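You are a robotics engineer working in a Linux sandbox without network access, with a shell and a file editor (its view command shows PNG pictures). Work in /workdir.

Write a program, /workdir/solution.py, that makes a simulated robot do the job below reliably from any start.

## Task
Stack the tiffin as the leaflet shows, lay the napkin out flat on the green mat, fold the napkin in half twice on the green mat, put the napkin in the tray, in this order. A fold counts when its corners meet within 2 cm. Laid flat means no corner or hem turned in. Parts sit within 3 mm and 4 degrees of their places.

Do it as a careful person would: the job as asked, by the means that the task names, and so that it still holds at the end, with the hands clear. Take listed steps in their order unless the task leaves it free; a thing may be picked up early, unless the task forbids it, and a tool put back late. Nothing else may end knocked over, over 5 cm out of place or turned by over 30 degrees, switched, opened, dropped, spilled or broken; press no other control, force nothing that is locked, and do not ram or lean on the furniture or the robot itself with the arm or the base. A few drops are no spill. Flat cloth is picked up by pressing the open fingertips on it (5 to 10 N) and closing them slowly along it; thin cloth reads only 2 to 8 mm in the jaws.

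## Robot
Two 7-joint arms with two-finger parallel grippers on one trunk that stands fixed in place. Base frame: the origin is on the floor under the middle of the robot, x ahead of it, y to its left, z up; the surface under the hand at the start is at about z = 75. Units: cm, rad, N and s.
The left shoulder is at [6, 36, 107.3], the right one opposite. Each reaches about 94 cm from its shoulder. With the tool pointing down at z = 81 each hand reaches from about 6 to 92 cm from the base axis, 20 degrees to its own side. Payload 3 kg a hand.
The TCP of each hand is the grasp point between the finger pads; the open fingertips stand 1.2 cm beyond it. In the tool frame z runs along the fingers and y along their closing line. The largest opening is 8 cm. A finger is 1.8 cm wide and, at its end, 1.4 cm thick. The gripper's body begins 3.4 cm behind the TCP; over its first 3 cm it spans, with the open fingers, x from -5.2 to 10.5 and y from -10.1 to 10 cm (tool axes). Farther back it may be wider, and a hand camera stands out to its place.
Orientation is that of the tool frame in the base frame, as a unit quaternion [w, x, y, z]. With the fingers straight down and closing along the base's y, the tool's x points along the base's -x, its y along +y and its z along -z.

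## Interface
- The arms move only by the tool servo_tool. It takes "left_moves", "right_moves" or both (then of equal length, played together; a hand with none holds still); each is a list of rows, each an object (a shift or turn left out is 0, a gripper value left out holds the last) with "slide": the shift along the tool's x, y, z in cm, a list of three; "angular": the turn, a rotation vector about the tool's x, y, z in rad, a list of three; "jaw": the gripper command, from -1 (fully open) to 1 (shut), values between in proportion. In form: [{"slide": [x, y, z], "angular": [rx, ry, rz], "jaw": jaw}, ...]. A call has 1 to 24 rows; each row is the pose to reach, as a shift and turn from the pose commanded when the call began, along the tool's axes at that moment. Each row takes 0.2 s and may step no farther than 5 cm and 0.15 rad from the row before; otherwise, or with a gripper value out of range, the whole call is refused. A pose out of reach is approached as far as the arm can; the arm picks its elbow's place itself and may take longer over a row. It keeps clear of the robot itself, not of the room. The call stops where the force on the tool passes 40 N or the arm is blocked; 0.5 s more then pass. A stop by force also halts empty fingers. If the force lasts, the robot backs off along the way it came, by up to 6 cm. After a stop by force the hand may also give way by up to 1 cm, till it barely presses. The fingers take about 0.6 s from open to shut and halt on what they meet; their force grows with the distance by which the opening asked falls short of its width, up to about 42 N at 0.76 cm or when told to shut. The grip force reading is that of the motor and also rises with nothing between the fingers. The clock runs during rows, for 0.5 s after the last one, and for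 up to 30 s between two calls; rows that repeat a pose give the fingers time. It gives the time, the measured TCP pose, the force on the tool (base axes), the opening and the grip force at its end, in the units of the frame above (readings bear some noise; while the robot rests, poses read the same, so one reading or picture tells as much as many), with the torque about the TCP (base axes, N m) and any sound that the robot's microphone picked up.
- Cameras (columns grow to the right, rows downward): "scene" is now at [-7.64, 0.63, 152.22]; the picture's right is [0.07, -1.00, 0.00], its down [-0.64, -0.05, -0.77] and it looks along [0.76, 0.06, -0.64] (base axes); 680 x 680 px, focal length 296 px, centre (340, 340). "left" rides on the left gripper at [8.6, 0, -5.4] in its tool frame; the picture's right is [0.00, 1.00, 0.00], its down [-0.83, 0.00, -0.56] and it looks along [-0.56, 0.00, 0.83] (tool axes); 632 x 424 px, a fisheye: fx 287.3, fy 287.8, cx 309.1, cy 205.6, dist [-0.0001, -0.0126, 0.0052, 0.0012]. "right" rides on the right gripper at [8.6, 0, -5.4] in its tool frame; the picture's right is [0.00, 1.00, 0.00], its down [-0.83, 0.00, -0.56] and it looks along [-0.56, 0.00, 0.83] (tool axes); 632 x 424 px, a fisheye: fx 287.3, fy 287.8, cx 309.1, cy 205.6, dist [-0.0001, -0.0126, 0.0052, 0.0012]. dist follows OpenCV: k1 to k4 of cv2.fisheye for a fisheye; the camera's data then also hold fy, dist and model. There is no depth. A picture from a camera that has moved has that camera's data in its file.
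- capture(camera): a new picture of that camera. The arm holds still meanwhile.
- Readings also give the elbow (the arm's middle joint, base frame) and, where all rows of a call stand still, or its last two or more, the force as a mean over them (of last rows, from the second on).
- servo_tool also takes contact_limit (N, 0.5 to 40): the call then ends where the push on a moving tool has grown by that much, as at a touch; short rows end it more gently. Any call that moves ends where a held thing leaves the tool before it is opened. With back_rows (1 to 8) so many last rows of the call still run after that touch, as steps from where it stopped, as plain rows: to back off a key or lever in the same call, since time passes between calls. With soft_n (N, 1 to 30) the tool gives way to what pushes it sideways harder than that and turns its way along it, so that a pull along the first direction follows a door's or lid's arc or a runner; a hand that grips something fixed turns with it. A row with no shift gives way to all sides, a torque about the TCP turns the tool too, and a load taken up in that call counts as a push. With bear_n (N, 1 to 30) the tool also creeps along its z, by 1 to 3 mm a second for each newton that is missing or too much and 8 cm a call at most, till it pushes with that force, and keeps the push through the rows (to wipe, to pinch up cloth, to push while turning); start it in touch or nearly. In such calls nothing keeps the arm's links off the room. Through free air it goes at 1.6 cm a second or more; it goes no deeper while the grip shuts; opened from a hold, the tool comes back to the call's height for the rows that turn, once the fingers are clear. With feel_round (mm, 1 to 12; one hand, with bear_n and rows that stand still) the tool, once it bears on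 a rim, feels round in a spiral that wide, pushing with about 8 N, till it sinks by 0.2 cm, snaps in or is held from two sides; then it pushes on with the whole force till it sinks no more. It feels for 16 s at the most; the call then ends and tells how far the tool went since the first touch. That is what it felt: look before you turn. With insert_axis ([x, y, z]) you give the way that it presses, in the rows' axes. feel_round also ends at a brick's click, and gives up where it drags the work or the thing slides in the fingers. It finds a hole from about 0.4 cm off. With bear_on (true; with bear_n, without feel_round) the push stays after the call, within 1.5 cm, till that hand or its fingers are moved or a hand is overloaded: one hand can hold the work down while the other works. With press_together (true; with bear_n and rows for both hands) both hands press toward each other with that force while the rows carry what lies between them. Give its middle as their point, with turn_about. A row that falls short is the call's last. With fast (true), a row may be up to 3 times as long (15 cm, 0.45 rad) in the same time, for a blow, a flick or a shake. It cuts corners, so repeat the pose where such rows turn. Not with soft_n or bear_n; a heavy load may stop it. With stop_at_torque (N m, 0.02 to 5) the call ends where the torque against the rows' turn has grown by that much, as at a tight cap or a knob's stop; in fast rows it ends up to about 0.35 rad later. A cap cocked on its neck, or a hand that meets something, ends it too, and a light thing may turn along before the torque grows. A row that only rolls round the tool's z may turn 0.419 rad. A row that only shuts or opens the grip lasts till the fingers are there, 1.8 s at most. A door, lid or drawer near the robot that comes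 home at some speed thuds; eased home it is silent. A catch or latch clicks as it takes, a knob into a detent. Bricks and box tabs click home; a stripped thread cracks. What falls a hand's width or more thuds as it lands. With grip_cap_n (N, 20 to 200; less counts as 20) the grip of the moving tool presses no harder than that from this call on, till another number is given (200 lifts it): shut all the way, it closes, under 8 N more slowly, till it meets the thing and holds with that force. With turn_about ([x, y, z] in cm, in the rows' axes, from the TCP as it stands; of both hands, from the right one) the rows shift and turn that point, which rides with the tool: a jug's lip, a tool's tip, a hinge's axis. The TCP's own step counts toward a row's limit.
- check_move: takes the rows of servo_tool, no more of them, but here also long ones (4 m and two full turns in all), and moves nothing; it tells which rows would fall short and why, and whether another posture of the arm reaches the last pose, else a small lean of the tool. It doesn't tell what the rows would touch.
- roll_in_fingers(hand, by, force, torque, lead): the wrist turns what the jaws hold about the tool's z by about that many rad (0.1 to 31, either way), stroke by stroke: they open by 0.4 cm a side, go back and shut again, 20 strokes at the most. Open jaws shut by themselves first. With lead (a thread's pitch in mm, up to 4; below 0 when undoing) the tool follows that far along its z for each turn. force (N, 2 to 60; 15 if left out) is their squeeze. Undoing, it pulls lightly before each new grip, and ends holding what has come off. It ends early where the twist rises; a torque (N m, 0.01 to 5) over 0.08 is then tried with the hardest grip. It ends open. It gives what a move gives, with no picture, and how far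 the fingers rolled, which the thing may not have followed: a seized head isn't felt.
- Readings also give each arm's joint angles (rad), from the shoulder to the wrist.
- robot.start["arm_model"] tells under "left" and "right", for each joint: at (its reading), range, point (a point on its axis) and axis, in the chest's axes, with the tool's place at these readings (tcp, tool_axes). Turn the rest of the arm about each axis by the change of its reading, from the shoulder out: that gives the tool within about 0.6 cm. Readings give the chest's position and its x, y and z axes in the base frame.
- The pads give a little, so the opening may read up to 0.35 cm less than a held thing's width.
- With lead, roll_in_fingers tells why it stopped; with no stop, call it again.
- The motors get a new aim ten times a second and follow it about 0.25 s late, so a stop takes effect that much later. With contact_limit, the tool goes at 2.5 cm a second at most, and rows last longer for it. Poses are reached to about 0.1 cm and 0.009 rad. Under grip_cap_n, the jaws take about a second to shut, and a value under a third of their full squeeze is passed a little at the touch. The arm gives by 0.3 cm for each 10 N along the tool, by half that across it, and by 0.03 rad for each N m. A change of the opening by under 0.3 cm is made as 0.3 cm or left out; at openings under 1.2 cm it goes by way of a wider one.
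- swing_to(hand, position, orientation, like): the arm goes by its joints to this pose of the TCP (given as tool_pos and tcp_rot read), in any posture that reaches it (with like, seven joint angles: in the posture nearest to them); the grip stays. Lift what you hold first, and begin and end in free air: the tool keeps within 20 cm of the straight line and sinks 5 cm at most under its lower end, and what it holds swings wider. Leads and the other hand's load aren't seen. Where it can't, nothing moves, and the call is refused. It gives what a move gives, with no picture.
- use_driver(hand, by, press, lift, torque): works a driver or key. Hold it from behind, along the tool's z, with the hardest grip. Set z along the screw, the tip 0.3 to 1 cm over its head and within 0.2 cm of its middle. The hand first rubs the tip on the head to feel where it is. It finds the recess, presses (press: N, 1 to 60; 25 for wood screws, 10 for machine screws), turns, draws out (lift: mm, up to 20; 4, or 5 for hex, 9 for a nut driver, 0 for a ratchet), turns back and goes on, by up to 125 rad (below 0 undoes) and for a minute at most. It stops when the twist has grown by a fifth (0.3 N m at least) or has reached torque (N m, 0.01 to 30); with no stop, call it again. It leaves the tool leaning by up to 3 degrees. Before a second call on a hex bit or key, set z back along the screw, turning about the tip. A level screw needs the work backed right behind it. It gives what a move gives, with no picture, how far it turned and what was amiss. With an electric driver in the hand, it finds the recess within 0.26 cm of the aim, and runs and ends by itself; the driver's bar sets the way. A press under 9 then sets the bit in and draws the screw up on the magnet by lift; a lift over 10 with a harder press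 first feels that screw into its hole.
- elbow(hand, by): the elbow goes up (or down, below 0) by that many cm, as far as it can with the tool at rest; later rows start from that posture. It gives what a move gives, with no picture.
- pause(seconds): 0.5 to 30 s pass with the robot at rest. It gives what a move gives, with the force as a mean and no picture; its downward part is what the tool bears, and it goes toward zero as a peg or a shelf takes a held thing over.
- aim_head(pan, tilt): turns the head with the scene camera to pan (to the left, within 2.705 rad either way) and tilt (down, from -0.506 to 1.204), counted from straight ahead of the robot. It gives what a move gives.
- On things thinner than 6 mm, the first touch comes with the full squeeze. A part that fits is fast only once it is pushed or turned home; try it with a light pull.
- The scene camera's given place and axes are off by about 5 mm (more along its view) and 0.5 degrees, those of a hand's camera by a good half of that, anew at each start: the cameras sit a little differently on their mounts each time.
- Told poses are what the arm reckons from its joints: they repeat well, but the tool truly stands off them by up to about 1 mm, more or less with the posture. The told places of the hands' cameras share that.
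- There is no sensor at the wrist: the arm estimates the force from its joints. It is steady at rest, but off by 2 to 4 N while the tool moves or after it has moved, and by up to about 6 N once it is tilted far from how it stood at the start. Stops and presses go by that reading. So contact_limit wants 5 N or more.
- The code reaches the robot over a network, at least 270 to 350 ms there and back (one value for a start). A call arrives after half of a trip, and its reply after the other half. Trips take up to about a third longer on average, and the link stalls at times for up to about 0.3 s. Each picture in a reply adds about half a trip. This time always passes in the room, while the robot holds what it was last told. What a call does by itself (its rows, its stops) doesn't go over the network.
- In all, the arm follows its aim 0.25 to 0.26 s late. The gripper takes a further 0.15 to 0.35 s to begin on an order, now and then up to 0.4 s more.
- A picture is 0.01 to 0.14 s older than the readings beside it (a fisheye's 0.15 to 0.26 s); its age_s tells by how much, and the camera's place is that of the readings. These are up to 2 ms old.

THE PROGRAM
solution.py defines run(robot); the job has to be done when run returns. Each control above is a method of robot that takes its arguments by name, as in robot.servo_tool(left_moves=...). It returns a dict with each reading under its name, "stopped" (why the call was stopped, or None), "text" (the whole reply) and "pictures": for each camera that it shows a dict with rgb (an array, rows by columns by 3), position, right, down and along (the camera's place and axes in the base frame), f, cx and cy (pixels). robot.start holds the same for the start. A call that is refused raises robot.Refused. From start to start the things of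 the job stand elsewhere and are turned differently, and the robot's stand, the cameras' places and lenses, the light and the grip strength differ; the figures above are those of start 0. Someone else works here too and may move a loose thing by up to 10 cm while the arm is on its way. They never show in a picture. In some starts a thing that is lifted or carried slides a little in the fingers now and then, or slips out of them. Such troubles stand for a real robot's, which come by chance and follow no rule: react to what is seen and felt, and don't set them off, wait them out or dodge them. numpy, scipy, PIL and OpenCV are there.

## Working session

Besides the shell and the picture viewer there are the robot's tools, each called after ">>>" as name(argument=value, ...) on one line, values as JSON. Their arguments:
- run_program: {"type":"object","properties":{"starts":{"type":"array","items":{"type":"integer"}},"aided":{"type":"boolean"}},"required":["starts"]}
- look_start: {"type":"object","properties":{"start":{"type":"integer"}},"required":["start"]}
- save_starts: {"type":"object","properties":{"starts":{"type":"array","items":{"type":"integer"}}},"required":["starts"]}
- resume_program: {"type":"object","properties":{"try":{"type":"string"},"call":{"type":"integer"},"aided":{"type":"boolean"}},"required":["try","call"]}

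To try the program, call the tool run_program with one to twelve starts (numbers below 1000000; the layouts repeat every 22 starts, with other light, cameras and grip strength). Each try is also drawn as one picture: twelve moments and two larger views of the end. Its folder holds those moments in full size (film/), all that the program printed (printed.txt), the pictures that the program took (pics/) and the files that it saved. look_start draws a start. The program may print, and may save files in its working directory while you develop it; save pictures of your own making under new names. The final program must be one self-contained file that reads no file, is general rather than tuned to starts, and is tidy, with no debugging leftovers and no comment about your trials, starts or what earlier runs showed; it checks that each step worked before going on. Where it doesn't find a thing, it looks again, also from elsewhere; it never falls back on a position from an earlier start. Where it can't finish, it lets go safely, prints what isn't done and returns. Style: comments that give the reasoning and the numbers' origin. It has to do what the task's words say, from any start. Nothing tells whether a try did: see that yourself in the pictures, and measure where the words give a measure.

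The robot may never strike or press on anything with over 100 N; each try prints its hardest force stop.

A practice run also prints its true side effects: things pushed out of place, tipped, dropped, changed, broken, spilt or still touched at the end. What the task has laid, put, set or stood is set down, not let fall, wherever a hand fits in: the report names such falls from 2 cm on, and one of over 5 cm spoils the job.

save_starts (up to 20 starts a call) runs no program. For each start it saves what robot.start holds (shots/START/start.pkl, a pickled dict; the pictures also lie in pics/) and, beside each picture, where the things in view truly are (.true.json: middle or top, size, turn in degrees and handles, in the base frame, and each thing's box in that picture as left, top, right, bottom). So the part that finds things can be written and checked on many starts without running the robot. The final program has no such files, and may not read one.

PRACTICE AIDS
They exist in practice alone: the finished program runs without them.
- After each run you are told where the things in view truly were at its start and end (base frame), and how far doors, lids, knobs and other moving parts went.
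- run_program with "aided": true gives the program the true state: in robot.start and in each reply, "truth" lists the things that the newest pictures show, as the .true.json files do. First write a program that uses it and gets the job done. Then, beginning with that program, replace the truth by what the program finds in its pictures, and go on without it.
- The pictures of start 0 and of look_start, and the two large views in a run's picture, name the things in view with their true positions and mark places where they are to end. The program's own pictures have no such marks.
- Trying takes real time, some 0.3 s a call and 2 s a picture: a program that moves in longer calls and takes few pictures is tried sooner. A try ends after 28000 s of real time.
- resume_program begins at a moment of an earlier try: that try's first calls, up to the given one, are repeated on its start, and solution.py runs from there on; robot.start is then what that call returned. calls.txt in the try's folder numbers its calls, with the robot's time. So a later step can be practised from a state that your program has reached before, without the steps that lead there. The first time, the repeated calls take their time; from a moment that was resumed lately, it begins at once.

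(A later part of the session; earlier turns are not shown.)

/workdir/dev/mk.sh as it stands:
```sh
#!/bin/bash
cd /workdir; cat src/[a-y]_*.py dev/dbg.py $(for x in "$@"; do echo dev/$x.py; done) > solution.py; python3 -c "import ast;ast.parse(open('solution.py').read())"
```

>>> run_program(starts=[0,1,2,7,12,19], aided=true)

```text
start 0: the program ran to its end; ended at 446 s after 165 calls; force stops 6, the hardest at 40 N; side effects: none; picture: runs/047_start0/film.png
truly, at the start (base frame, cm): rice tin middle [54.9, 39.4, 77.3], turned -90.0 degrees; dal tin middle [72.2, 27.0, 77.3], turned -91.0 degrees; stew tin middle [66.4, 43.2, 77.3], turned -89.0 degrees; tiffin lid middle [85.0, 38.6, 76.7], turned -87.0 degrees; napkin middle [84.3, -33.9, 76.7], its own corners [[83.0, -24.0, 75.3], [88.5, -30.8, 75.1], [91.6, -40.3, 75.1], [76.8, -33.1, 75.1]], 26% lying open; green mat top [66.5, 2.5, 75.2], turned 90.0 degrees; tray top [56.5, -30.0, 75.5], turned -106.0 degrees; tiffin carrier middle [58.7, 27.0, 82.0], turned -90.0 degrees; tray middle [56.5, -30.0, 76.4], turned -106.0 degrees; spice scoop middle [59.0, 58.0, 75.5], turned -20.0 degrees; salt cup middle [58.0, 66.5, 77.0], turned -90.0 degrees
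truly, at the end (base frame, cm): rice tin middle [54.9, 39.4, 77.3], turned -90.0 degrees; dal tin middle [72.2, 27.0, 77.3], turned -91.0 degrees; stew tin middle [66.4, 43.2, 77.3], turned -89.0 degrees; tiffin lid middle [85.0, 38.6, 76.7], turned -87.0 degrees; napkin middle [64.4, 0.0, 75.7], its own corners [[77.1, 14.5, 76.4], [68.5, -8.5, 75.8], [52.6, -14.3, 76.7], [52.5, 9.3, 75.2]], 78% lying open; green mat top [66.5, 2.5, 75.2], turned 90.0 degrees; tray top [56.5, -30.0, 75.5], turned -106.0 degrees; tiffin leaflet middle [93.7, 4.5, 88.3], turned -90.0 degrees; tiffin carrier middle [58.7, 27.0, 82.0], turned -90.0 degrees; tray middle [56.5, -30.0, 76.4], turned -106.0 degrees

start 1: the program ran to its end; ended at 148 s after 57 calls; force stops 0; side effects: tf napkin is still touched; picture: runs/047_start1/film.png
truly, at the start (base frame, cm): rice tin middle [45.2, 27.4, 77.3], turned -92.0 degrees; dal tin middle [71.8, 16.8, 77.3], turned -92.0 degrees; stew tin middle [69.9, 31.5, 77.3], turned -76.0 degrees; tiffin lid middle [84.2, 28.3, 76.7], turned -78.0 degrees; napkin middle [84.4, -43.9, 76.7], its own corners [[83.0, -34.0, 75.3], [88.5, -40.8, 75.1], [91.6, -50.3, 75.1], [76.8, -43.1, 75.1]], 26% lying open; green mat top [66.6, -7.5, 75.2], turned 90.0 degrees; tray top [60.5, -39.4, 75.5], turned -93.0 degrees; tiffin carrier middle [58.7, 17.0, 82.0], turned -90.0 degrees; tray middle [60.5, -39.4, 76.4], turned -93.0 degrees; tiffin leaflet middle [93.7, -5.5, 88.3], turned -90.0 degrees; spice scoop middle [59.0, 48.0, 75.5], turned -20.0 degrees
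truly, at the end (base frame, cm): rice tin middle [45.2, 27.4, 77.3], turned -92.0 degrees; dal tin middle [71.8, 16.8, 77.3], turned -92.0 degrees; napkin middle [61.2, -9.7, 76.2], its own corners [[69.4, 2.7, 79.8], [65.8, -17.7, 75.2], [51.4, -26.2, 75.1], [48.9, -0.3, 75.8]], 69% lying open; green mat top [66.6, -7.5, 75.2], turned 90.0 degrees; tray top [60.5, -39.4, 75.5], turned -93.0 degrees; tiffin carrier middle [58.7, 17.0, 82.0], turned -90.0 degrees; tray middle [60.5, -39.4, 76.4], turned -93.0 degrees; tiffin leaflet middle [93.7, -5.5, 88.3], turned -90.0 degrees

start 2: the program ran to its end; ended at 321 s after 133 calls; force stops 6, the hardest at 42 N; side effects: none; picture: runs/047_start2/film.png
truly, at the start (base frame, cm): rice tin middle [56.4, 43.0, 77.3], turned -68.0 degrees; dal tin middle [72.5, 27.0, 77.3], turned -90.0 degrees; stew tin middle [70.7, 41.3, 77.3], turned -95.0 degrees; tiffin lid middle [84.5, 35.0, 76.7], turned -77.0 degrees; napkin middle [84.3, -33.9, 76.7], its own corners [[83.0, -24.0, 75.3], [88.5, -30.8, 75.1], [91.6, -40.3, 75.1], [76.8, -33.1, 75.1]], 26% lying open; green mat top [66.5, 2.5, 75.2], turned 90.0 degrees; tray top [59.4, -30.8, 75.5], turned -108.0 degrees; tray middle [59.4, -30.8, 76.4], turned -108.0 degrees; tiffin carrier middle [58.7, 27.0, 82.0], turned -90.0 degrees
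truly, at the end (base frame, cm): rice tin middle [56.4, 43.0, 77.3], turned -68.0 degrees; dal tin middle [72.5, 27.0, 77.3], turned -90.0 degrees; stew tin middle [70.7, 41.3, 77.3], turned -95.0 degrees; tiffin lid middle [84.5, 35.0, 76.7], turned -77.0 degrees; napkin middle [37.9, -13.0, 76.1], its own corners [[30.3, -2.9, 75.6], [42.8, -3.5, 75.5], [46.6, -14.7, 75.1], [32.8, -25.9, 75.1]], 50% lying open; green mat top [66.5, 2.5, 75.2], turned 90.0 degrees; tray top [59.4, -30.8, 75.5], turned -108.0 degrees; tray middle [59.4, -30.8, 76.4], turned -108.0 degrees; tiffin carrier middle [58.7, 27.0, 82.0], turned -90.0 degrees

start 7: the program ran to its end; ended at 492 s after 195 calls; force stops 6, the hardest at 54 N; side effects: none; picture: runs/047_start7/film.png
truly, at the start (base frame, cm): rice tin middle [54.2, 51.7, 77.3], turned -97.0 degrees; dal tin middle [72.5, 37.0, 77.3], turned -90.0 degrees; stew tin middle [68.6, 53.9, 77.3], turned -72.0 degrees; tiffin lid middle [84.0, 49.1, 76.7], turned -97.0 degrees; napkin middle [84.3, -23.9, 76.7], its own corners [[83.0, -14.0, 75.3], [88.5, -20.8, 75.1], [91.6, -30.3, 75.1], [76.8, -23.1, 75.1]], 26% lying open; green mat top [66.5, 12.5, 75.2], turned 90.0 degrees; tray top [52.4, -21.6, 75.5], turned -118.0 degrees; tiffin carrier middle [58.7, 37.0, 82.0], turned -90.0 degrees; tray middle [52.4, -21.6, 76.4], turned -118.0 degrees; spice scoop middle [59.0, 68.0, 75.5], turned -20.0 degrees
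truly, at the end (base frame, cm): rice tin middle [54.2, 51.7, 77.3], turned -97.0 degrees; dal tin middle [72.5, 37.0, 77.3], turned -90.0 degrees; stew tin middle [34.9, 32.0, 77.3], turned -151.0 degrees; tiffin lid middle [84.0, 49.1, 76.7], turned -97.0 degrees; napkin middle [40.0, 10.1, 75.4], its own corners [[35.4, 26.5, 78.0], [52.8, 11.5, 75.3], [36.7, -7.5, 75.2], [50.8, 7.6, 75.3]], 51% lying open; green mat top [66.5, 12.5, 75.2], turned 90.0 degrees; tray top [52.4, -21.6, 75.5], turned -118.0 degrees; tiffin carrier middle [58.7, 37.0, 82.0], turned -90.0 degrees; tray middle [52.4, -21.6, 76.4], turned -118.0 degrees

start 12: the program ran to its end; ended at 169 s after 71 calls; force stops 0; side effects: tf napkin is still touched; picture: runs/047_start12/film.png
truly, at the start (base frame, cm): rice tin middle [45.5, 41.8, 77.3], turned -103.0 degrees; dal tin middle [72.0, 36.9, 77.3], turned -94.0 degrees; stew tin middle [65.0, 52.2, 77.3], turned -55.0 degrees; tiffin lid middle [85.8, 45.4, 76.7], turned -125.0 degrees; napkin middle [84.3, -23.9, 76.7], its own corners [[83.0, -14.0, 75.3], [88.5, -20.9, 75.1], [91.6, -30.3, 75.1], [76.7, -23.1, 75.1]], 26% lying open; green mat top [66.5, 12.5, 75.2], turned 90.0 degrees; tray top [57.9, -19.8, 75.5], turned -97.0 degrees; tray middle [57.9, -19.8, 76.4], turned -97.0 degrees; tiffin carrier middle [58.7, 37.0, 82.0], turned -90.0 degrees
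truly, at the end (base frame, cm): rice tin middle [45.5, 41.8, 77.3], turned -103.0 degrees; dal tin middle [72.0, 36.9, 77.3], turned -94.0 degrees; stew tin middle [65.0, 52.2, 77.3], turned -55.0 degrees; tiffin lid middle [85.8, 45.4, 76.7], turned -125.0 degrees; napkin middle [40.5, -9.0, 76.7], its own corners [[39.6, -16.3, 80.2], [46.0, -8.2, 75.1], [31.2, -1.5, 75.2], [39.6, -2.4, 76.0]], 25% lying open; green mat top [66.5, 12.5, 75.2], turned 90.0 degrees; tray top [57.9, -19.8, 75.5], turned -97.0 degrees; tray middle [57.9, -19.8, 76.4], turned -97.0 degrees; tiffin carrier middle [58.7, 37.0, 82.0], turned -90.0 degrees; spice scoop middle [59.1, 68.0, 75.5], turned -20.0 degrees

start 19: the program ran to its end; ended at 240 s after 140 calls; force stops 0; side effects: none; picture: runs/047_start19/film.png
truly, at the start (base frame, cm): rice tin middle [54.1, 61.7, 77.3], turned -89.0 degrees; dal tin middle [72.5, 47.0, 77.3], turned -90.0 degrees; stew tin middle [66.6, 62.6, 77.3], turned -98.0 degrees; tiffin lid middle [79.9, 61.8, 76.7], turned -96.0 degrees; napkin middle [84.3, -13.9, 76.7], its own corners [[83.0, -4.0, 75.3], [88.5, -10.8, 75.1], [91.6, -20.3, 75.1], [76.8, -13.1, 75.1]], 26% lying open; green mat top [66.5, 22.5, 75.2], turned 90.0 degrees; tray top [54.8, -12.6, 75.5], turned -121.0 degrees; tray middle [54.8, -12.6, 76.4], turned -121.0 degrees; spice scoop middle [59.0, 78.0, 75.5], turned -20.0 degrees; salt cup middle [58.0, 86.5, 77.0], turned -90.0 degrees
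truly, at the end (base frame, cm): rice tin middle [54.1, 61.7, 77.3], turned -89.0 degrees; dal tin middle [72.5, 47.0, 77.3], turned -90.0 degrees; napkin middle [36.9, 6.6, 76.9], its own corners [[34.9, 10.6, 75.1], [40.5, 8.3, 75.1], [44.3, 3.2, 75.1], [34.3, 7.4, 75.1]], 22% lying open; green mat top [66.5, 22.5, 75.2], turned 90.0 degrees; tray top [54.8, -12.6, 75.5], turned -121.0 degrees; tiffin carrier middle [58.7, 47.0, 82.0], turned -90.0 degrees; tray middle [54.8, -12.6, 76.4], turned -121.0 degrees
```

```bash
cd /workdir; for s in 0 1; do echo == $s; cut -c1-170 runs/047_start$s/log.txt | head -70; done
```

```text
== 0
mat [66.62  2.63  0.   32.37 34.84]
  pic10 r t55 83.0,-24.0,0.1 88.5,-30.8,-0.1 91.6,-40.3,-0.1 76.8,-33.1,-0.1 open 0.26 top 5.5 sides [ 8.7 10.  16.5 11. ] max 18.4
  pic11 r t57 83.0,-24.0,0.1 88.5,-30.8,-0.1 91.6,-40.3,-0.1 76.8,-33.1,-0.1 open 0.26 top 5.5 sides [ 8.7 10.  16.5 11. ] max 18.4
> open_up
   . gather True (8.0 0.37)
  pic12 l t90 37.9,0.5,-0.1 41.5,0.5,-0.1 44.2,-24.4,-0.1 31.1,-11.9,0.6 open 0.35 top 4.9 sides [ 3.6 25.  18.1 14.2] max 25.7
cone 23.17
   . gather True (0.62 0.37)
   !! 109.0 ['stopped in row 4 (right hand): the force on the tool passed its limit at 40 N (the readings are from after the stop) (hand on the other arm); the commanded 
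   !! 111.8 ['stopped in row 2 (left hand): the force on the tool passed its limit at 40 N (the readings are from after the stop); the commanded pose is now the measured 
  pic13 r t124 38.0,1.0,0.0 41.4,2.6,-0.1 46.9,-23.4,-0.1 32.1,-11.1,0.6 open 0.38 top 2.7 sides [ 3.8 26.6 19.3 13.5] max 26.6
  pic14 r t127 38.0,1.0,0.0 41.4,2.6,-0.1 46.9,-23.4,-0.1 32.1,-11.1,0.6 open 0.38 top 2.7 sides [ 3.8 26.6 19.3 13.5] max 26.6
> open_up
   . gather True (4.96 0.74)
  pic15 l t158 25.6,-20.3,-0.1 37.9,-21.0,2.3 46.8,-0.5,1.6 33.4,-3.8,0.8 open 0.4 top 5.5 sides [12.6 22.4 13.8 18.3] max 29.1
cone 21.76
   . gather True (0.87 0.25)
   !! 175.9 ['stopped in row 3 (right hand): the force on the tool passed its limit at 40 N (the readings are from after the stop); the commanded pose is now the measured
   !! 188.2 ['stopped in row 6 (right hand): the force on the tool passed its limit at 40 N (the readings are from after the stop); the commanded pose is now the measured
   !! 189.5 ['stopped in row 3 (right hand): the force on the tool passed its limit at 40 N (the readings are from after the stop); the commanded pose is now the measured
   !! 191.3 ['stopped in row 3 (right hand): the force on the tool passed its limit at 40 N (the readings are from after the stop); the commanded pose is now the measured
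  pic16 r t191 25.3,-20.6,-0.1 39.2,-23.8,1.7 46.5,-3.6,0.4 33.3,-4.0,0.8 open 0.43 top 3.4 sides [14.4 21.5 13.2 18.4] max 27.2
  pic17 r t199 25.3,-20.6,-0.1 39.2,-23.8,1.7 46.5,-3.6,0.4 33.3,-4.0,0.8 open 0.43 top 3.4 sides [14.4 21.5 13.2 18.4] max 27.2
> open_up
   . gather True (5.02 0.53)
  pic18 l t233 34.6,9.2,-0.1 42.7,-1.2,2.4 36.9,-22.0,4.0 34.6,-3.0,-0.1 open 0.35 top 4.7 sides [13.4 21.7 19.6 12.2] max 31.6
cone 31.15
   . gather True (0.15 0.25)
  pic19 l t247 34.6,4.9,2.1 42.8,-1.3,2.3 36.8,-22.0,4.0 34.6,-3.4,-0.1 open 0.33 top 4.8 sides [10.3 21.6 19.2  8.6] max 27.1
   . lay True (0.15 0.25)
  pic20 r t265 34.8,15.1,4.0 44.0,7.5,2.3 33.7,-14.5,0.4 41.7,1.8,-0.1 open 0.35 top 4.0 sides [12.1 24.4 18.2 15.5] max 29.8
apex [46.18  8.13] [42.13  2.4 ]
   . gather True (0.15 0.19)
  pic21 r t286 34.8,15.1,4.0 42.0,5.5,2.0 35.1,-13.1,0.0 42.3,3.0,-0.2 open 0.32 top 4.0 sides [12.2 19.9 17.6 14.8] max 28.5
   !! 299.4 ['left hand out of reach, approached as far as the arm can: row 24 (row 24: the arm would meet the other arm; short by 0.8 cm and 0.0 rad)']
   . lay True (0.15 0.19)
  pic22 r t325 77.2,12.7,1.9 72.6,-3.8,1.2 53.3,-6.7,0.4 50.8,10.5,0.1 open 0.74 top 2.6 sides [17.1 19.5 17.4 26.6] max 30.8
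quad 540.05 [ 51.02  10.63  52.77 -10.81  78.69  -9.16  76.04  13.11] [21.51 25.98 22.43 25.14] [0.33 1.96 3.87 0.51] 2.13
  pic23 r t327 77.2,12.7,1.9 72.6,-3.8,1.2 53.3,-6.7,0.4 50.8,10.5,0.1 open 0.74 top 2.6 sides [17.1 19.5 17.4 26.6] max 30.8
> lay_out
lay_out {'left': ([51.23,  8.13]), 'right': ([52.67, -7.94])} 16.13 (4.95 2.15)
> open_up
   . gather True (0.15 8.0)
  pic24 r t365 38.8,22.1,4.9 38.3,6.6,-0.1 38.3,-7.3,2.2 34.3,7.7,-0.1 open 0.35 top 5.2 sides [16.3 14.1 15.7 15.9] max 29.5
cone 28.6
   . gather True (0.15 0.19)
  pic25 l t380 38.8,22.0,4.9 38.3,6.7,-0.1 35.7,-5.2,2.3 34.3,7.8,-0.1 open 0.33 top 4.9 sides [16.1 12.4 13.3 15.7] max 27.5
   . lay True (0.15 0.19)
  pic26 r t398 35.9,13.9,3.5 55.6,1.8,0.2 37.1,-17.4,1.3 44.6,-2.5,0.6 open 0.62 top 3.5 sides [23.4 26.7 16.7 18.8] max 31.4
apex [55.43  1.63] [49.59 -2.25]
   . gather True (0.15 0.19)
  pic27 r t415 35.9,13.9,3.5 54.3,0.6,0.1 39.4,-18.3,1.3 44.9,-2.7,0.2 open 0.62 top 3.5 sides [23.  24.1 16.6 19.2] max 32.5
   . lay True (0.15 0.19)
GIVEUP the napkin does not come to lie flat
== 1
mat [66.67 -7.52  0.   32.34 34.8 ]
  pic10 r t51 83.0,-34.0,0.1 88.5,-40.8,-0.1 91.6,-50.3,-0.1 76.8,-43.1,-0.1 open 0.26 top 5.5 sides [ 8.7 10.  16.5 11. ] max 18.4
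  pic11 r t54 83.0,-34.0,0.1 88.5,-40.8,-0.1 91.6,-50.3,-0.1 76.8,-43.1,-0.1 open 0.26 top 5.5 sides [ 8.7 10.  16.5 11. ] max 18.4
> open_up
   . gather True (8.01 0.28)
  pic12 l t86 25.1,3.6,0.6 40.9,-1.9,-0.1 45.6,-21.6,1.6 30.5,-14.3,0.7 open 0.44 top 4.7 sides [16.7 20.3 16.8 18.7] max 32.5
cone 28.15
   . gather True (0.25 0.25)
  pic13 l t101 27.4,-0.1,0.6 40.9,-2.0,-0.1 45.6,-21.7,1.7 30.5,-14.4,0.6 open 0.41 top 4.7 sides [13.7 20.3 16.8 14.6] max 28.3
   . lay True (0.22 0.25)
  pic14 r t118 33.9,3.5,2.7 54.1,-8.8,0.1 42.8,-21.3,0.0 32.1,-11.2,0.3 open 0.62 top 3.4 sides [23.8 16.9 14.7 15. ] max 26.5
apex [53.87 -9.27] [ 48.35 -13.7 ]
   . gather True (0.22 0.17)
  pic15 r t135 33.9,3.6,2.7 53.3,-10.4,0.1 44.2,-22.8,0.2 32.3,-11.2,0.1 open 0.61 top 3.4 sides [24.1 15.4 16.6 15.1] max 28.4
   !! 146.9 ['left hand out of reach, approached as far as the arm can: row 24 (row 24: the arm would meet the other arm; short by 0.8 cm and 0.0 rad)']
   !! 147.9 ['left hand out of reach, approached as far as the arm can: row 1 (row 1: the arm would meet the other arm; short by 1.0 cm and 0.017 rad)']
   . lay True (0.22 0.17)
CRASH ^^^^^^^^^^^^^^^^^^^^^^^^^^^^^^
        hand: paired(hand, end + AHEAD * ahead, MAT + height, AHEAD, opening, 0.35) for hand, end in ends.items()}, run)
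        ^^^^^^^^^^^^^^^^^^^^^^^^^^^^^^^^^^^^^^^^^^^^^^^^^^^^^^^^^^^^^^^^^^^^^^^^^^^^^^^^^^^^^^^^^^^^^^^^^^^^^^^^^^^^^^^^
  File "solution.py", line 1015, in sweep
    arms.play({hand: [(poses[hand], w) for poses, w in path] for hand in hands})
    ~~~~~~~~~^^^^^^^^^^^^^^^^^^^^^^^^^^^^^^^^^^^^^^^^^^^^^^^^^^^^^^^^^^^^^^^^^^^
  File "solution.py", line 118, in play
    if self.note(self.robot.servo_tool(**moves, **options))['stopped']:
                 ~~~~~~~~~~~~~~~~~~~~~^^^^^^^^^^^^^^^^^^^^
    return self._answer()
           ~~~~~~~~~~~~^^
Refused: row 1 steps farther than a row can; nothing moved
```

```bash
cd /workdir && ls && wc -l src/*.py && cat mk.sh && cat src/a_core.py
```

```text
dev
pics
runs
shots
solution.py
src
start0
v
  153 src/a_core.py
  225 src/b_camera.py
   69 src/c_find.py
  100 src/d_cell.py
  241 src/e_tiffin.py
   89 src/f_sight.py
  177 src/g_cloth.py
  301 src/h_napkin.py
 1355 totalcat: mk.sh: No such file or directory
```

```bash
cd /workdir && cat src/g_cloth.py src/h_napkin.py
```

```text
# ---------------------------------------------------------------- handling cloth

AHEAD, LEFT = np.array([1.0, 0.0]), np.array([0.0, 1.0])
CLOTH = MAT + 0.15      # the height of fingertips that press on the napkin


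def by_pad(stance, spot, z, way, opening=0.0, pitch=0.0):
    """The pose that puts the tip of one pad at (spot, z) and the other pad `opening` farther along `way`.

    The stance gives the yaw and a lean across the closing line; a pitch leans the fingers along `way`.
    """
    p = pose(spot, z + 0.9 * np.linalg.norm(stance[4:]), stance[3], stance[4:] + way * pitch)
    _, y, fingers = tool_axes(p).T
    p[:3] += y * np.sign(y[:2] @ way) * opening / 2 - fingers * 1.2
    return p


def leaning(hand, yaw, poses, most=0.55):
    """The stance at this yaw that leans the least, yet reaches all of `poses(stance)` or comes nearest to it.

    It leans across the closing line, so that both pads stay on the surface. Towards the camera it can
    lean by 0.28 only before that meets the table.
    """
    stance = pose((0, 0), 0, yaw)
    side = np.sign(heading(yaw) @ heading(azimuth(hand, poses(stance)[-1])))
    for lean in np.arange(0.0, min(most, 0.28 if side > 0 else most) + 0.01, 0.04):
        stance = pose((0, 0), 0, yaw, heading(yaw) * side * lean)
        if all(stretch(hand, p) < 70.0 for p in poses(stance)):
            break
    return stance


def paired(hand, spot, z, way, opening=0.0, pitch=0.0):
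    """A pose for working with both hands side by side, closing along `way`.

    Both cameras point to the right, away from the tiffin; near the robot the left wrist doesn't get quite round.
    """
    yaw = nearest_turn(bearing(way) + PI / 2, PI / 2, PI)
    if hand == 'left':
        yaw = min(yaw, azimuth(hand, spot) + 2.0)

    def poses(stance):
        return [by_pad(stance, spot, z, way, opening, pitch)]

    return poses(leaning(hand, yaw, poses))[0]


class Fingers:
    """Takes, lays and smooths cloth."""

    def __init__(self, cell):
        self.cell, self.arms = cell, cell.arms

    def stance(self, hands, way, poses, opening, ignore=()):
        """(hand, stance) that does best at closing along `way` in all of `poses(stance)`, or None."""
        best, best_merit = None, -math.inf
        busy = min(hands, key=lambda hand: abs(self.arms.at[hand][1]))
        for hand, half_turns in itertools.product(hands, range(-2, 3)):
            yaw = nearest_turn(bearing(way) + PI / 2, 0, PI) + half_turns * PI
            leans = [pose((0, 0), 0, yaw, heading(yaw) * lean) for lean in (-0.3, -0.15, 0.15, 0.28)]
            for stance in [leaning(hand, yaw, poses)] + leans:
                if all(reaches(hand, p) for p in poses(stance)):
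                    gap = min(self.cell.clearance(p, opening, ignore) for p in poses(stance))
                    merit = min(gap, 1.2) - 4 * np.linalg.norm(stance[4:]) - 0.1 * abs(yaw - self.arms.at[hand][3]) \
                        - 0.5 * (hand != busy)
                    if gap > 0.3 and merit > best_merit:
                        best, best_merit = (hand, stance), merit
        return best

    def press(self, poses, opening, force):
        """Sets the fingertips down in {hand: pose} and bears on them."""
        arms, hands = self.arms, list(poses)
        over = {hand: shifted(p, z=p[2] + 5.0) for hand, p in poses.items()}
        if all(dist(arms.at[hand][:2], p[:2]) < 12 and abs(arms.at[hand][3] - p[3]) < 0.1 and arms.at[hand][2] < 85
               for hand, p in poses.items()):
            arms.move({hand: [shifted(arms.at[hand], z=p[2]), p] for hand, p in over.items()}, opening=opening)
        elif len(hands) == 1:
            self.cell.travel(hands[0], over[hands[0]], opening=opening)
        else:
            self.cell.fly(over, opening=opening)
        if arms.move({hand: [shifted(p, z=p[2] + 1.2)] for hand, p in poses.items()}, step=1.0, contact_limit=8):
            arms.touch(hands, min(p[2] for p in poses.values()) - 0.7)
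        arms.jaws(hands, None, None, None, bear_n=force)

    def gather(self, poses, opening, drifts):
        """Presses the open fingers on the cloth and shuts them slowly. True if every hand then holds some.

        A hand follows its drift by half of what it closes: so the pad on that side stays where it is.
        """
        arms = self.arms
        self.press(poses, opening, 8)
        for _ in range(3):
            width = max(arms.width(hand) for hand in poses)
            widths = [*np.arange(width - 0.3, 1.3, -0.3)[:21], 0, 0, 0]
            if arms.play({hand: [(shifted(arms.at[hand], drifts[hand] * (width - w) / 2), w) for w in widths]
                          for hand in poses}, bear_n=8):
                break
        return all(arms.holds(hand) for hand in poses)

    def scoop(self, hands, edge, out, span=6.2, z=CLOTH, ignore=()):
        """Takes all the layers at an edge: one pad pins the cloth `span` inside it, the other pushes it up.

        Gives the hand that holds it, or None.
        """
        def poses(stance):
            return [by_pad(stance, edge - out * span, z, out, span + 0.9)]

        plan = self.stance(hands, out, poses, span + 0.9, ignore)
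        if plan and self.gather({plan[0]: poses(plan[1])[0]}, span + 0.9, {plan[0]: -out}):
            return plan[0]
        return None

    def lay(self, poses_at, hang, run_up=5.0):
        """Lays what hangs `hang` below the fingertips, so that it trails out flat behind them.

        `poses_at(back, height, pitch)` gives {hand: pose} that far short of the end and over the surface.
        """
        arms = self.arms
        start = poses_at(hang + run_up, hang + 3.0, 0.0)
        arms.move({hand: [shifted(arms.at[hand], z=p[2]), p, p, p, p] for hand, p in start.items()}, step=2.5)
        path = [poses_at(*point) for point in ((hang + run_up - 1.0, hang + 1.0, 0.0), (0.57 * hang, 0.46 * hang, 0.6),
                                               (3.0, 2.8, 0.9), (0.0, 1.3, 1.0))]
        return all(arms.holds(hand) for hand in start) \
            and arms.move({hand: [poses[hand] for poses in path] for hand in start}, step=1.5) \
            and all(arms.holds(hand) for hand in start)

    def sweep(self, poses_at, run, opening=4.5):
        """Lets go of what has been laid and tips the pleat that was held forward, with the trailing pad.

        `poses_at(ahead, height, opening)` gives {hand: pose} with that pad so far on and over the surface.
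        """
        arms = self.arms
        path = [(poses_at(0.0, 1.5, w), w) for w in (1.5, (1.5 + opening) / 2, opening, opening, opening)]
        path += [(poses_at(ahead, 1.3, opening), None) for ahead in np.linspace(0, run, math.ceil(run / 0.8) + 1)[1:]]
        hands = list(path[0][0])
        arms.play({hand: [(poses[hand], w) for poses, w in path] for hand in hands})
        arms.touch(hands, min(arms.at[hand][2] for hand in hands) - 1.5)
        arms.jaws(hands, None, None, None, bear_n=6)
        lift = [poses_at(run - 0.3, 2.5, opening), poses_at(run - 2.0, 6.5, opening)]
        arms.move({hand: [poses[hand] for poses in lift] for hand in hands}, step=2.0)

    def iron(self, pin, way, z=CLOTH, stroke=8.0):
        """Pins the cloth with one pad and strokes it along `way` with the other, which unrolls a turned-in hem."""
        arms = self.arms

        def poses(stance):
            return [by_pad(stance, pin, z, way, opening) for opening in (0.0, stroke)]

        plan = self.stance(HANDS, way, poses, stroke)
        if plan is None:
            return False
        hand, stance = plan
        self.press({hand: poses(stance)[0]}, 0, 5)
        # The jaws follow their orders two rows later than the arm, so the arm gets its own that much later.
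        widths = [*np.linspace(1.3, stroke, round(stroke / 0.6)), stroke, stroke, stroke]
        arms.play({hand: [(shifted(arms.at[hand], way * late / 2), w) for late, w in zip([0, 0] + widths, widths)]},
                  bear_n=5)
        arms.rise([hand], z + 5.5, step=1.5)
        return True

    def put_down(self):
        """Lowers whatever the hands hold to the mat, and lets go."""
        arms = self.arms
        for hand in HANDS:
            if not arms.holds(hand):
                arms.jaws([hand], 4.0)
                arms.rise([hand], OVER)
        for hand in HANDS:
            if arms.holds(hand):
                if arms.at[hand][2] > TABLE + 8:
                    low = pose(self.cell.mat[:2] - (6, 0), MAT + 4.5, azimuth(hand, self.cell.mat[:2]))
                    self.cell.travel(hand, shifted(low, (-12, 0), OVER))
                    arms.go(hand, low, step=2.5)
                arms.jaws([hand], 3.0, 5.0, 5.0)
                arms.rise([hand], OVER)


# ---------------------------------------------------------------- the napkin

def within_reach(hand, xy, z, yaw):
    """A pose in free air, leaning away from the shoulder as far as the arm needs it."""
    for lean in np.arange(0.0, 0.8, 0.05):
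        p = pose(xy, z, yaw, heading(azimuth(hand, xy)) * lean)
        if stretch(hand, p) < 69.5:
            break
    return p


class Napkin:
    """Lays the napkin flat, folds it twice and puts it in the tray. What goes wrong is begun anew."""

    def __init__(self, cell):
        self.cell, self.arms, self.fingers = cell, cell.arms, Fingers(cell)
        self.mat = cell.mat[:2]
        self.near_edge = self.mat[0] - cell.mat[3] / 2
        # The napkin's line on the mat: a little towards the arm that has to reach the farthest.
        self.lane = self.mat[1] - np.clip(0.8 + 0.08 * self.mat[1], 0.0, 2.5)
        self.place = None
        self.tray = None

    def finish(self):
        self.find_tray()
        for _ in range(4):
            flat = self.spread()
            strip = self.fold_across(flat)
            quarter = strip and self.fold_along(strip)
            if quarter and self.put_in_tray(quarter):
                return
            self.fingers.put_down()
        raise GiveUp('the napkin does not stay folded')

    # ------------------------------------------------------------ looking

    def nearer(self, xy):
        return 'left' if xy[1] > 5 else 'right'

    def find_tray(self, hands=HANDS):
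        places = ([self.tray[0]] if self.tray else []) + [self.mat + (-9, y) for y in (-33, -45, -22, 33)]
        for place in places:
            hand = self.nearer(place) if len(hands) > 1 else hands[0]
            self.tray = find_tray(self.cell.look(hand, place, 32, back=6), place)
            if self.tray is not None:
                rim = box_points((-10.2, 10.2), (-10.2, 10.2), (TRAY_RIM, TRAY_RIM), (15, 15, 1))
                rim = rim[np.abs(rim[:, :2]).max(1) > 10]
                self.cell.obstacles['tray'] = turned(rim, self.tray[1]) + lifted(self.tray[0], 0.0)
                return
        raise GiveUp('the tray is not to be seen')

    def look(self, z=CLOTH):
        """A sight of the whole napkin: where it was last, else anywhere on the table."""
        places = [self.place] * (self.place is not None) \
            + [self.mat + shift for shift in ((14, -34), (0, 0), (-22, 0), (-12, -36), (10, 34), (-22, 30))]
        for place in places:
            hand = self.nearer(place)
            for turn in (0.0, 0.7, -0.7):
                sight = Sight(self.cell.look(hand, place, 32, turn - 0.7 * azimuth(hand, place), 7), place, z)
                if not sight.found:
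                    break
                if sight.whole and dist(sight.centre, place) < 9:
                    self.place = sight.centre
                    return sight
                place = sight.centre
        raise GiveUp('the napkin is not to be seen')

    # ------------------------------------------------------------ laying it flat

    def spread(self):
        """Works on the napkin till it lies flat on the mat, and gives its outline."""
        for _ in range(4):
            sight = self.look()
            if sight.area < 0.55 * NAPKIN ** 2:
                self.open_up(sight)
            else:
                flat = self.smooth(sight)
                if flat:
                    return flat
                self.lay_out(self.look())
            self.fingers.put_down()
        raise GiveUp('the napkin does not come to lie flat')

    def take_tip(self, hands, sight):
        """Takes the napkin by what sticks out the most and is in reach: most likely a corner."""
        outs = sorted((heading(angle) for angle in np.arange(0, 2 * PI, PI / 12)),
                      key=lambda out: -((sight.tip(out) - sight.centre) @ out))
        for out in outs:
            plan = self.fingers.stance(hands, out, lambda stance: [by_pad(stance, sight.tip(out) - out * 4.0, CLOTH, out, 4.9)], 4.9)
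            if plan:
                return self.fingers.scoop([plan[0]], sight.tip(out), out, 4.0)
        raise GiveUp('the napkin is out of reach')

    def trail(self, hand):
        """Hangs the napkin from the hand and trails it out along the table's front. Its free tip is a corner."""
        arms, x = self.arms, self.near_edge - 13.0
        top = TABLE + 38.0
        start = within_reach(hand, (x, -19.0 * SIDE[hand]), top, 0.0)
        self.place = np.array([x, 0.0])
        return arms.go(hand, within_reach(hand, arms.at[hand][:2], TABLE + 22, arms.at[hand][3]),
                       within_reach(hand, (arms.at[hand][:2] + start[:2]) / 2, top, arms.at[hand][3] / 2),
                       start, start, start, step=3.0) \
            and arms.go(hand, pose((x, 2.0 * SIDE[hand]), TABLE + 17), pose((x, 22.0 * SIDE[hand]), TABLE + 4.5), step=2.5) \
            and arms.holds(hand)

    def look_while_holding(self, hand, place):
        return Sight(self.cell.look(hand, place, 30, -0.7 * azimuth(hand, place), 7), place)

    def open_up(self, sight):
        """Opens a crumpled napkin by way of a triangle, and lays it roughly on the mat."""
        arms, fingers = self.arms, self.fingers
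        hand = self.take_tip(HANDS, sight)
        for _ in range(3):
            if hand is None or not self.trail(hand):
                return
            other = OTHER[hand]
            cone = self.look_while_holding(other, self.place + (0, 6 * SIDE[other]))
            if not cone.found:
                return
            out = unit(cone.border[np.linalg.norm(cone.border - arms.at[hand][:2], axis=1).argmax()] - arms.at[hand][:2])
            tip = cone.tip(out)
            length = dist(tip, arms.at[hand][:2])
            print('cone', length)
            if fingers.scoop([other], tip, out, 4.0) is None:
                return
            if length > 28.0:       # from corner to corner it is 38.5, less what the fingers hold
                break
            arms.jaws([hand], 3.0, 5.0, 5.0)
            hand = other
        else:
            return
        self.cell.picture('left')
        # Held by opposite corners it hangs as a triangle; that is laid with its apex away from the robot.
        span = dist(arms.at['left'][:2], arms.at['right'][:2])
        x, y = self.near_edge - 16.0, self.mat[1] - 1.0
        self.place = np.array([x + 8, y])

        def poses_at(back, height, _):
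            return {hand: within_reach(hand, (x + back, y + SIDE[hand] * span / 2), MAT + 1.8 + height, 0.0) for hand in HANDS}

        if not fingers.lay(poses_at, 18.0, 3.0):
            return
        arms.jaws(['right'], 3.0, 5.0, 5.0)
        triangle = self.look_while_holding('right', self.place + (3, -3))
        if not triangle.found:
            return
        # A pinch takes the top layer only: so the right hand gets the corner next to the left one's.
        apex = triangle.border[triangle.border[:, 0].argmax()]
        leg = unit(np.array([x, y - span / 2]) - apex)
        spot = edge_in_lane(triangle.border, apex + leg * 7.0, across(leg), 3.0) - across(leg) * 3.2
        print('apex', apex, spot)

        def poses(stance):
            return [by_pad(stance, spot - leg * 2.5, CLOTH, leg, 5.0)]

        stance = pose((0, 0), 0, nearest_turn(bearing(leg) + PI / 2, PI / 2, PI))
        if not fingers.gather({'right': poses(stance)[0]}, 5.0, {'right': np.zeros(2)}):
            return
        self.cell.picture('right')
        span = max(dist(arms.at['left'][:2], arms.at['right'][:2]) - 0.5, 18.5)
        self.lay_on_mat(span, 23.5, 2.0, 3.5)

    def lay_on_mat(self, span, hang, run, lag=0.0):
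        """Lays the napkin from the two hands on the mat, with its free hem just inside the mat's near edge."""
        ends = {hand: np.array([self.near_edge + 0.1 + hang - lag * (hand == 'right'), self.lane + SIDE[hand] * span / 2])
                for hand in HANDS}
        self.place = self.mat
        return self.lay_pair(ends, hang, run)

    def lay_pair(self, ends, hang, run):
        if not self.fingers.lay(lambda back, height, pitch: {
                hand: paired(hand, end - AHEAD * back, MAT + height, AHEAD, 0.0, 0.33 * pitch) for hand, end in ends.items()}, hang):
            return False
        self.fingers.sweep(lambda ahead, height, opening: {
            hand: paired(hand, end + AHEAD * ahead, MAT + height, AHEAD, opening, 0.35) for hand, end in ends.items()}, run)
        return True

    def lay_out(self, sight):
        """Takes the near hem by both its ends, lets the napkin hang and lays it on the mat, other side up."""
        quad = Quad(sight.border)
        out, along = quad.out[0], across(quad.out[0])
        band = sight.border[(sight.border - quad.corners[0]) @ out > -6.0] @ along
        edges = {hand: edge_in_lane(sight.border, quad.corners[0] + along * (end - quad.corners[0] @ along), out)
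                 for hand, end in (('left', band.min() + 2.6), ('right', band.max() - 2.6))}
        span = dist(*edges.values())
        poses = {hand: paired(hand, edge - out * 6.2, CLOTH, out, 7.1) for hand, edge in edges.items()}
        print('lay_out', edges, span, [self.cell.clearance(p, 7.1) for p in poses.values()])
        if span < 17.5 or not all(self.cell.clearance(p, 7.1) > 0.3 and stretch(hand, p) < 70.5 for hand, p in poses.items()):
            self.open_up(sight)
        elif self.fingers.gather(poses, 7.1, {hand: -out for hand in HANDS}):
            self.lay_on_mat(span, NAPKIN - 6.2, 4.7)

    def on_mat(self, quad):
        return np.all(np.abs(turned(lifted(quad.corners - self.mat, 0.0), -self.cell.mat[2])[:, :2]) < self.cell.mat[3:] / 2 + 0.5)

    def smooth(self, sight):
        """Irons turned-in corners and hems out. Gives the outline if the napkin then lies flat on the mat."""
        for strokes_left in (2, 1, 0):
            quad = Quad(sight.border)
            print('quad', sight.area, quad.corners.ravel(), quad.lengths, quad.gaps, quad.excess)
            if not self.on_mat(quad) or quad.lengths.min() < 23.0 or quad.gaps.max() > 4.0:
                return None
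            if quad.lengths.min() > NAPKIN - 1.0 and quad.gaps.max() < 0.9 and quad.excess < 0.9:
                return quad
            if not strokes_left:
                return None
            for k in range(4):
                corner = quad.corners[k]
                for side, other in (((k - 1) % 4, k), (k, (k - 1) % 4)):
                    short = NAPKIN - quad.lengths[other]
                    if quad.gaps[k] > 0.7 or short > 0.8 and k in (2, 3):
                        print('iron', k, side)
                        self.fingers.iron(corner - quad.out[other] * 2.0 - quad.out[side] * 7.0, quad.out[side])
            sight = self.look()

    # ------------------------------------------------------------ folding

    def fold_across(self, flat):
        """Pinches the middle line up at both its ends and lays the hanging halves down together."""
        spots = {'left': flat.on_side(3, 0.5), 'right': flat.on_side(1, 0.5)}
        line = unit(spots['left'] - spots['right'])
        way, span = -across(line), dist(*spots.values()) - 4.6
        poses = {hand: paired(hand, spot - line * SIDE[hand] * 2.3 - way * 3.0, CLOTH, way, 6.0) for hand, spot in spots.items()}
        if not self.fingers.gather(poses, 6.0, {hand: np.zeros(2) for hand in HANDS}):
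            return None
        ends = {hand: np.array([self.mat[0] + 9.0, self.lane + SIDE[hand] * span / 2]) for hand in HANDS}
        self.place = np.array([self.mat[0] + 4.5, self.lane])
        if not self.lay_pair(ends, NAPKIN / 2 - 3.0, 1.0):
            return None
        strip = Quad(self.look(CLOTH + 0.3).border)
        print('strip', strip.corners.ravel(), strip.lengths, strip.gaps, strip.excess)
        return strip if strip.lengths[1::2].max() < 15.0 and strip.lengths[::2].min() > 25.0 else None

    def fold_along(self, strip):
        """Turns one half of the strip over like a page, and irons out the hem that was held."""
        fingers, arms = self.fingers, self.arms
        hand = 'left' if strip.centre[1] > 0 else 'right'
        start, end = (strip.on_side(k, 0.5) for k in ((3, 1) if hand == 'left' else (1, 3)))
        way = unit(end - start)
        source, target = start + way * 6.2, end - way * 7.2

        def poses(stance):
            return [by_pad(stance, source, CLOTH, -way, 7.1), by_pad(stance, target + way * 4.0, MAT + 1.8, way, 4.5, 0.35)]

        plan = fingers.stance([hand], way, poses, 7.1)
        print('fold_along', plan)
        if plan is None or not fingers.gather({hand: poses(plan[1])[0]}, 7.1, {hand: way}):
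            return None
        path = [by_pad(plan[1], source + (target - source) * share, MAT + height, way, 0.0, 0.33 * pitch)
                for share, height, pitch in ((0.03, 2, 0), (0.25, 7, 0.2), (0.65, 7, 0.8), (0.92, 3.5, 1), (1, 2, 1))]
        if not (arms.go(hand, *path, step=1.5) and arms.holds(hand)):
            return None
        fingers.sweep(lambda ahead, height, opening: {
            hand: by_pad(plan[1], target + way * ahead, MAT + 0.4 + height, way, opening, 0.35)}, 4.0)
        self.place = end - way * 7.0
        for back in (10.3, 6.8):
            self.look(CLOTH + 0.6)
            for aside in (-3.4, 3.4):
                fingers.iron(end - way * back + AHEAD * aside, way, CLOTH + 0.4)
        quarter = Quad(self.look(CLOTH + 0.6).border)
        print('quarter', quarter.corners.ravel(), quarter.lengths, quarter.gaps, quarter.excess)
        quarter.spine = 3 if hand == 'left' else 1
        return quarter

    def put_in_tray(self, quarter):
        """Carries the folded napkin by its last fold, which holds all four layers."""
        fingers = self.fingers
        self.find_tray()
        middle, turn = self.tray
        edge, out = quarter.on_side(quarter.spine, 0.5), quarter.out[quarter.spine]
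        hands = sorted(HANDS, key=lambda hand: max(dist(SHOULDER[hand][:2], xy) for xy in (edge, middle)))
        hand = fingers.scoop(hands[:1], edge, out, 4.5, CLOTH + 0.4)
        if hand is None:
            return False
        self.cell.picture(hand)
        # Of the tray's four directions, the one in which the arm is the least stretched.
        plans = []
        for change in nearest_turn(turn - bearing(out), 0, PI / 2) + np.arange(-2, 3) * PI / 2:
            way = heading(bearing(out) + change)

            def poses(stance):
                return [by_pad(stance, middle - way * 8.0, TRAY_FLOOR + 14, way),
                        by_pad(stance, middle + way * 4.0, TRAY_FLOOR + 1.5, way, 3.5, 0.2)]

            stance = leaning(hand, self.arms.at[hand][3] + change, poses, 0.2)
            plans.append((not all(reaches(hand, p) for p in poses(stance)), abs(change), change, stance))
        _, _, change, stance = min(plans, key=lambda plan: plan[:3])
        way = heading(bearing(out) + change)
        end = middle + way * 3.0
        self.place = middle
        if not fingers.lay(lambda back, height, pitch: {
                hand: by_pad(stance, end - way * back, TRAY_FLOOR + 0.4 + height + 1.0 * (pitch == 0), way, 0.0, 0.2 * pitch)}, 9.5, 1.5):
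            return False
        self.cell.picture(hand)
        fingers.sweep(lambda ahead, height, opening: {
            hand: by_pad(stance, end + way * ahead, TRAY_FLOOR + 0.4 + height, way, opening, 0.2)}, 1.0, 3.5)
        laid = Quad(self.look(TRAY_FLOOR + 0.8).border)
        print('laid', laid.corners.ravel(), laid.lengths, laid.gaps, laid.excess)
        return True
```

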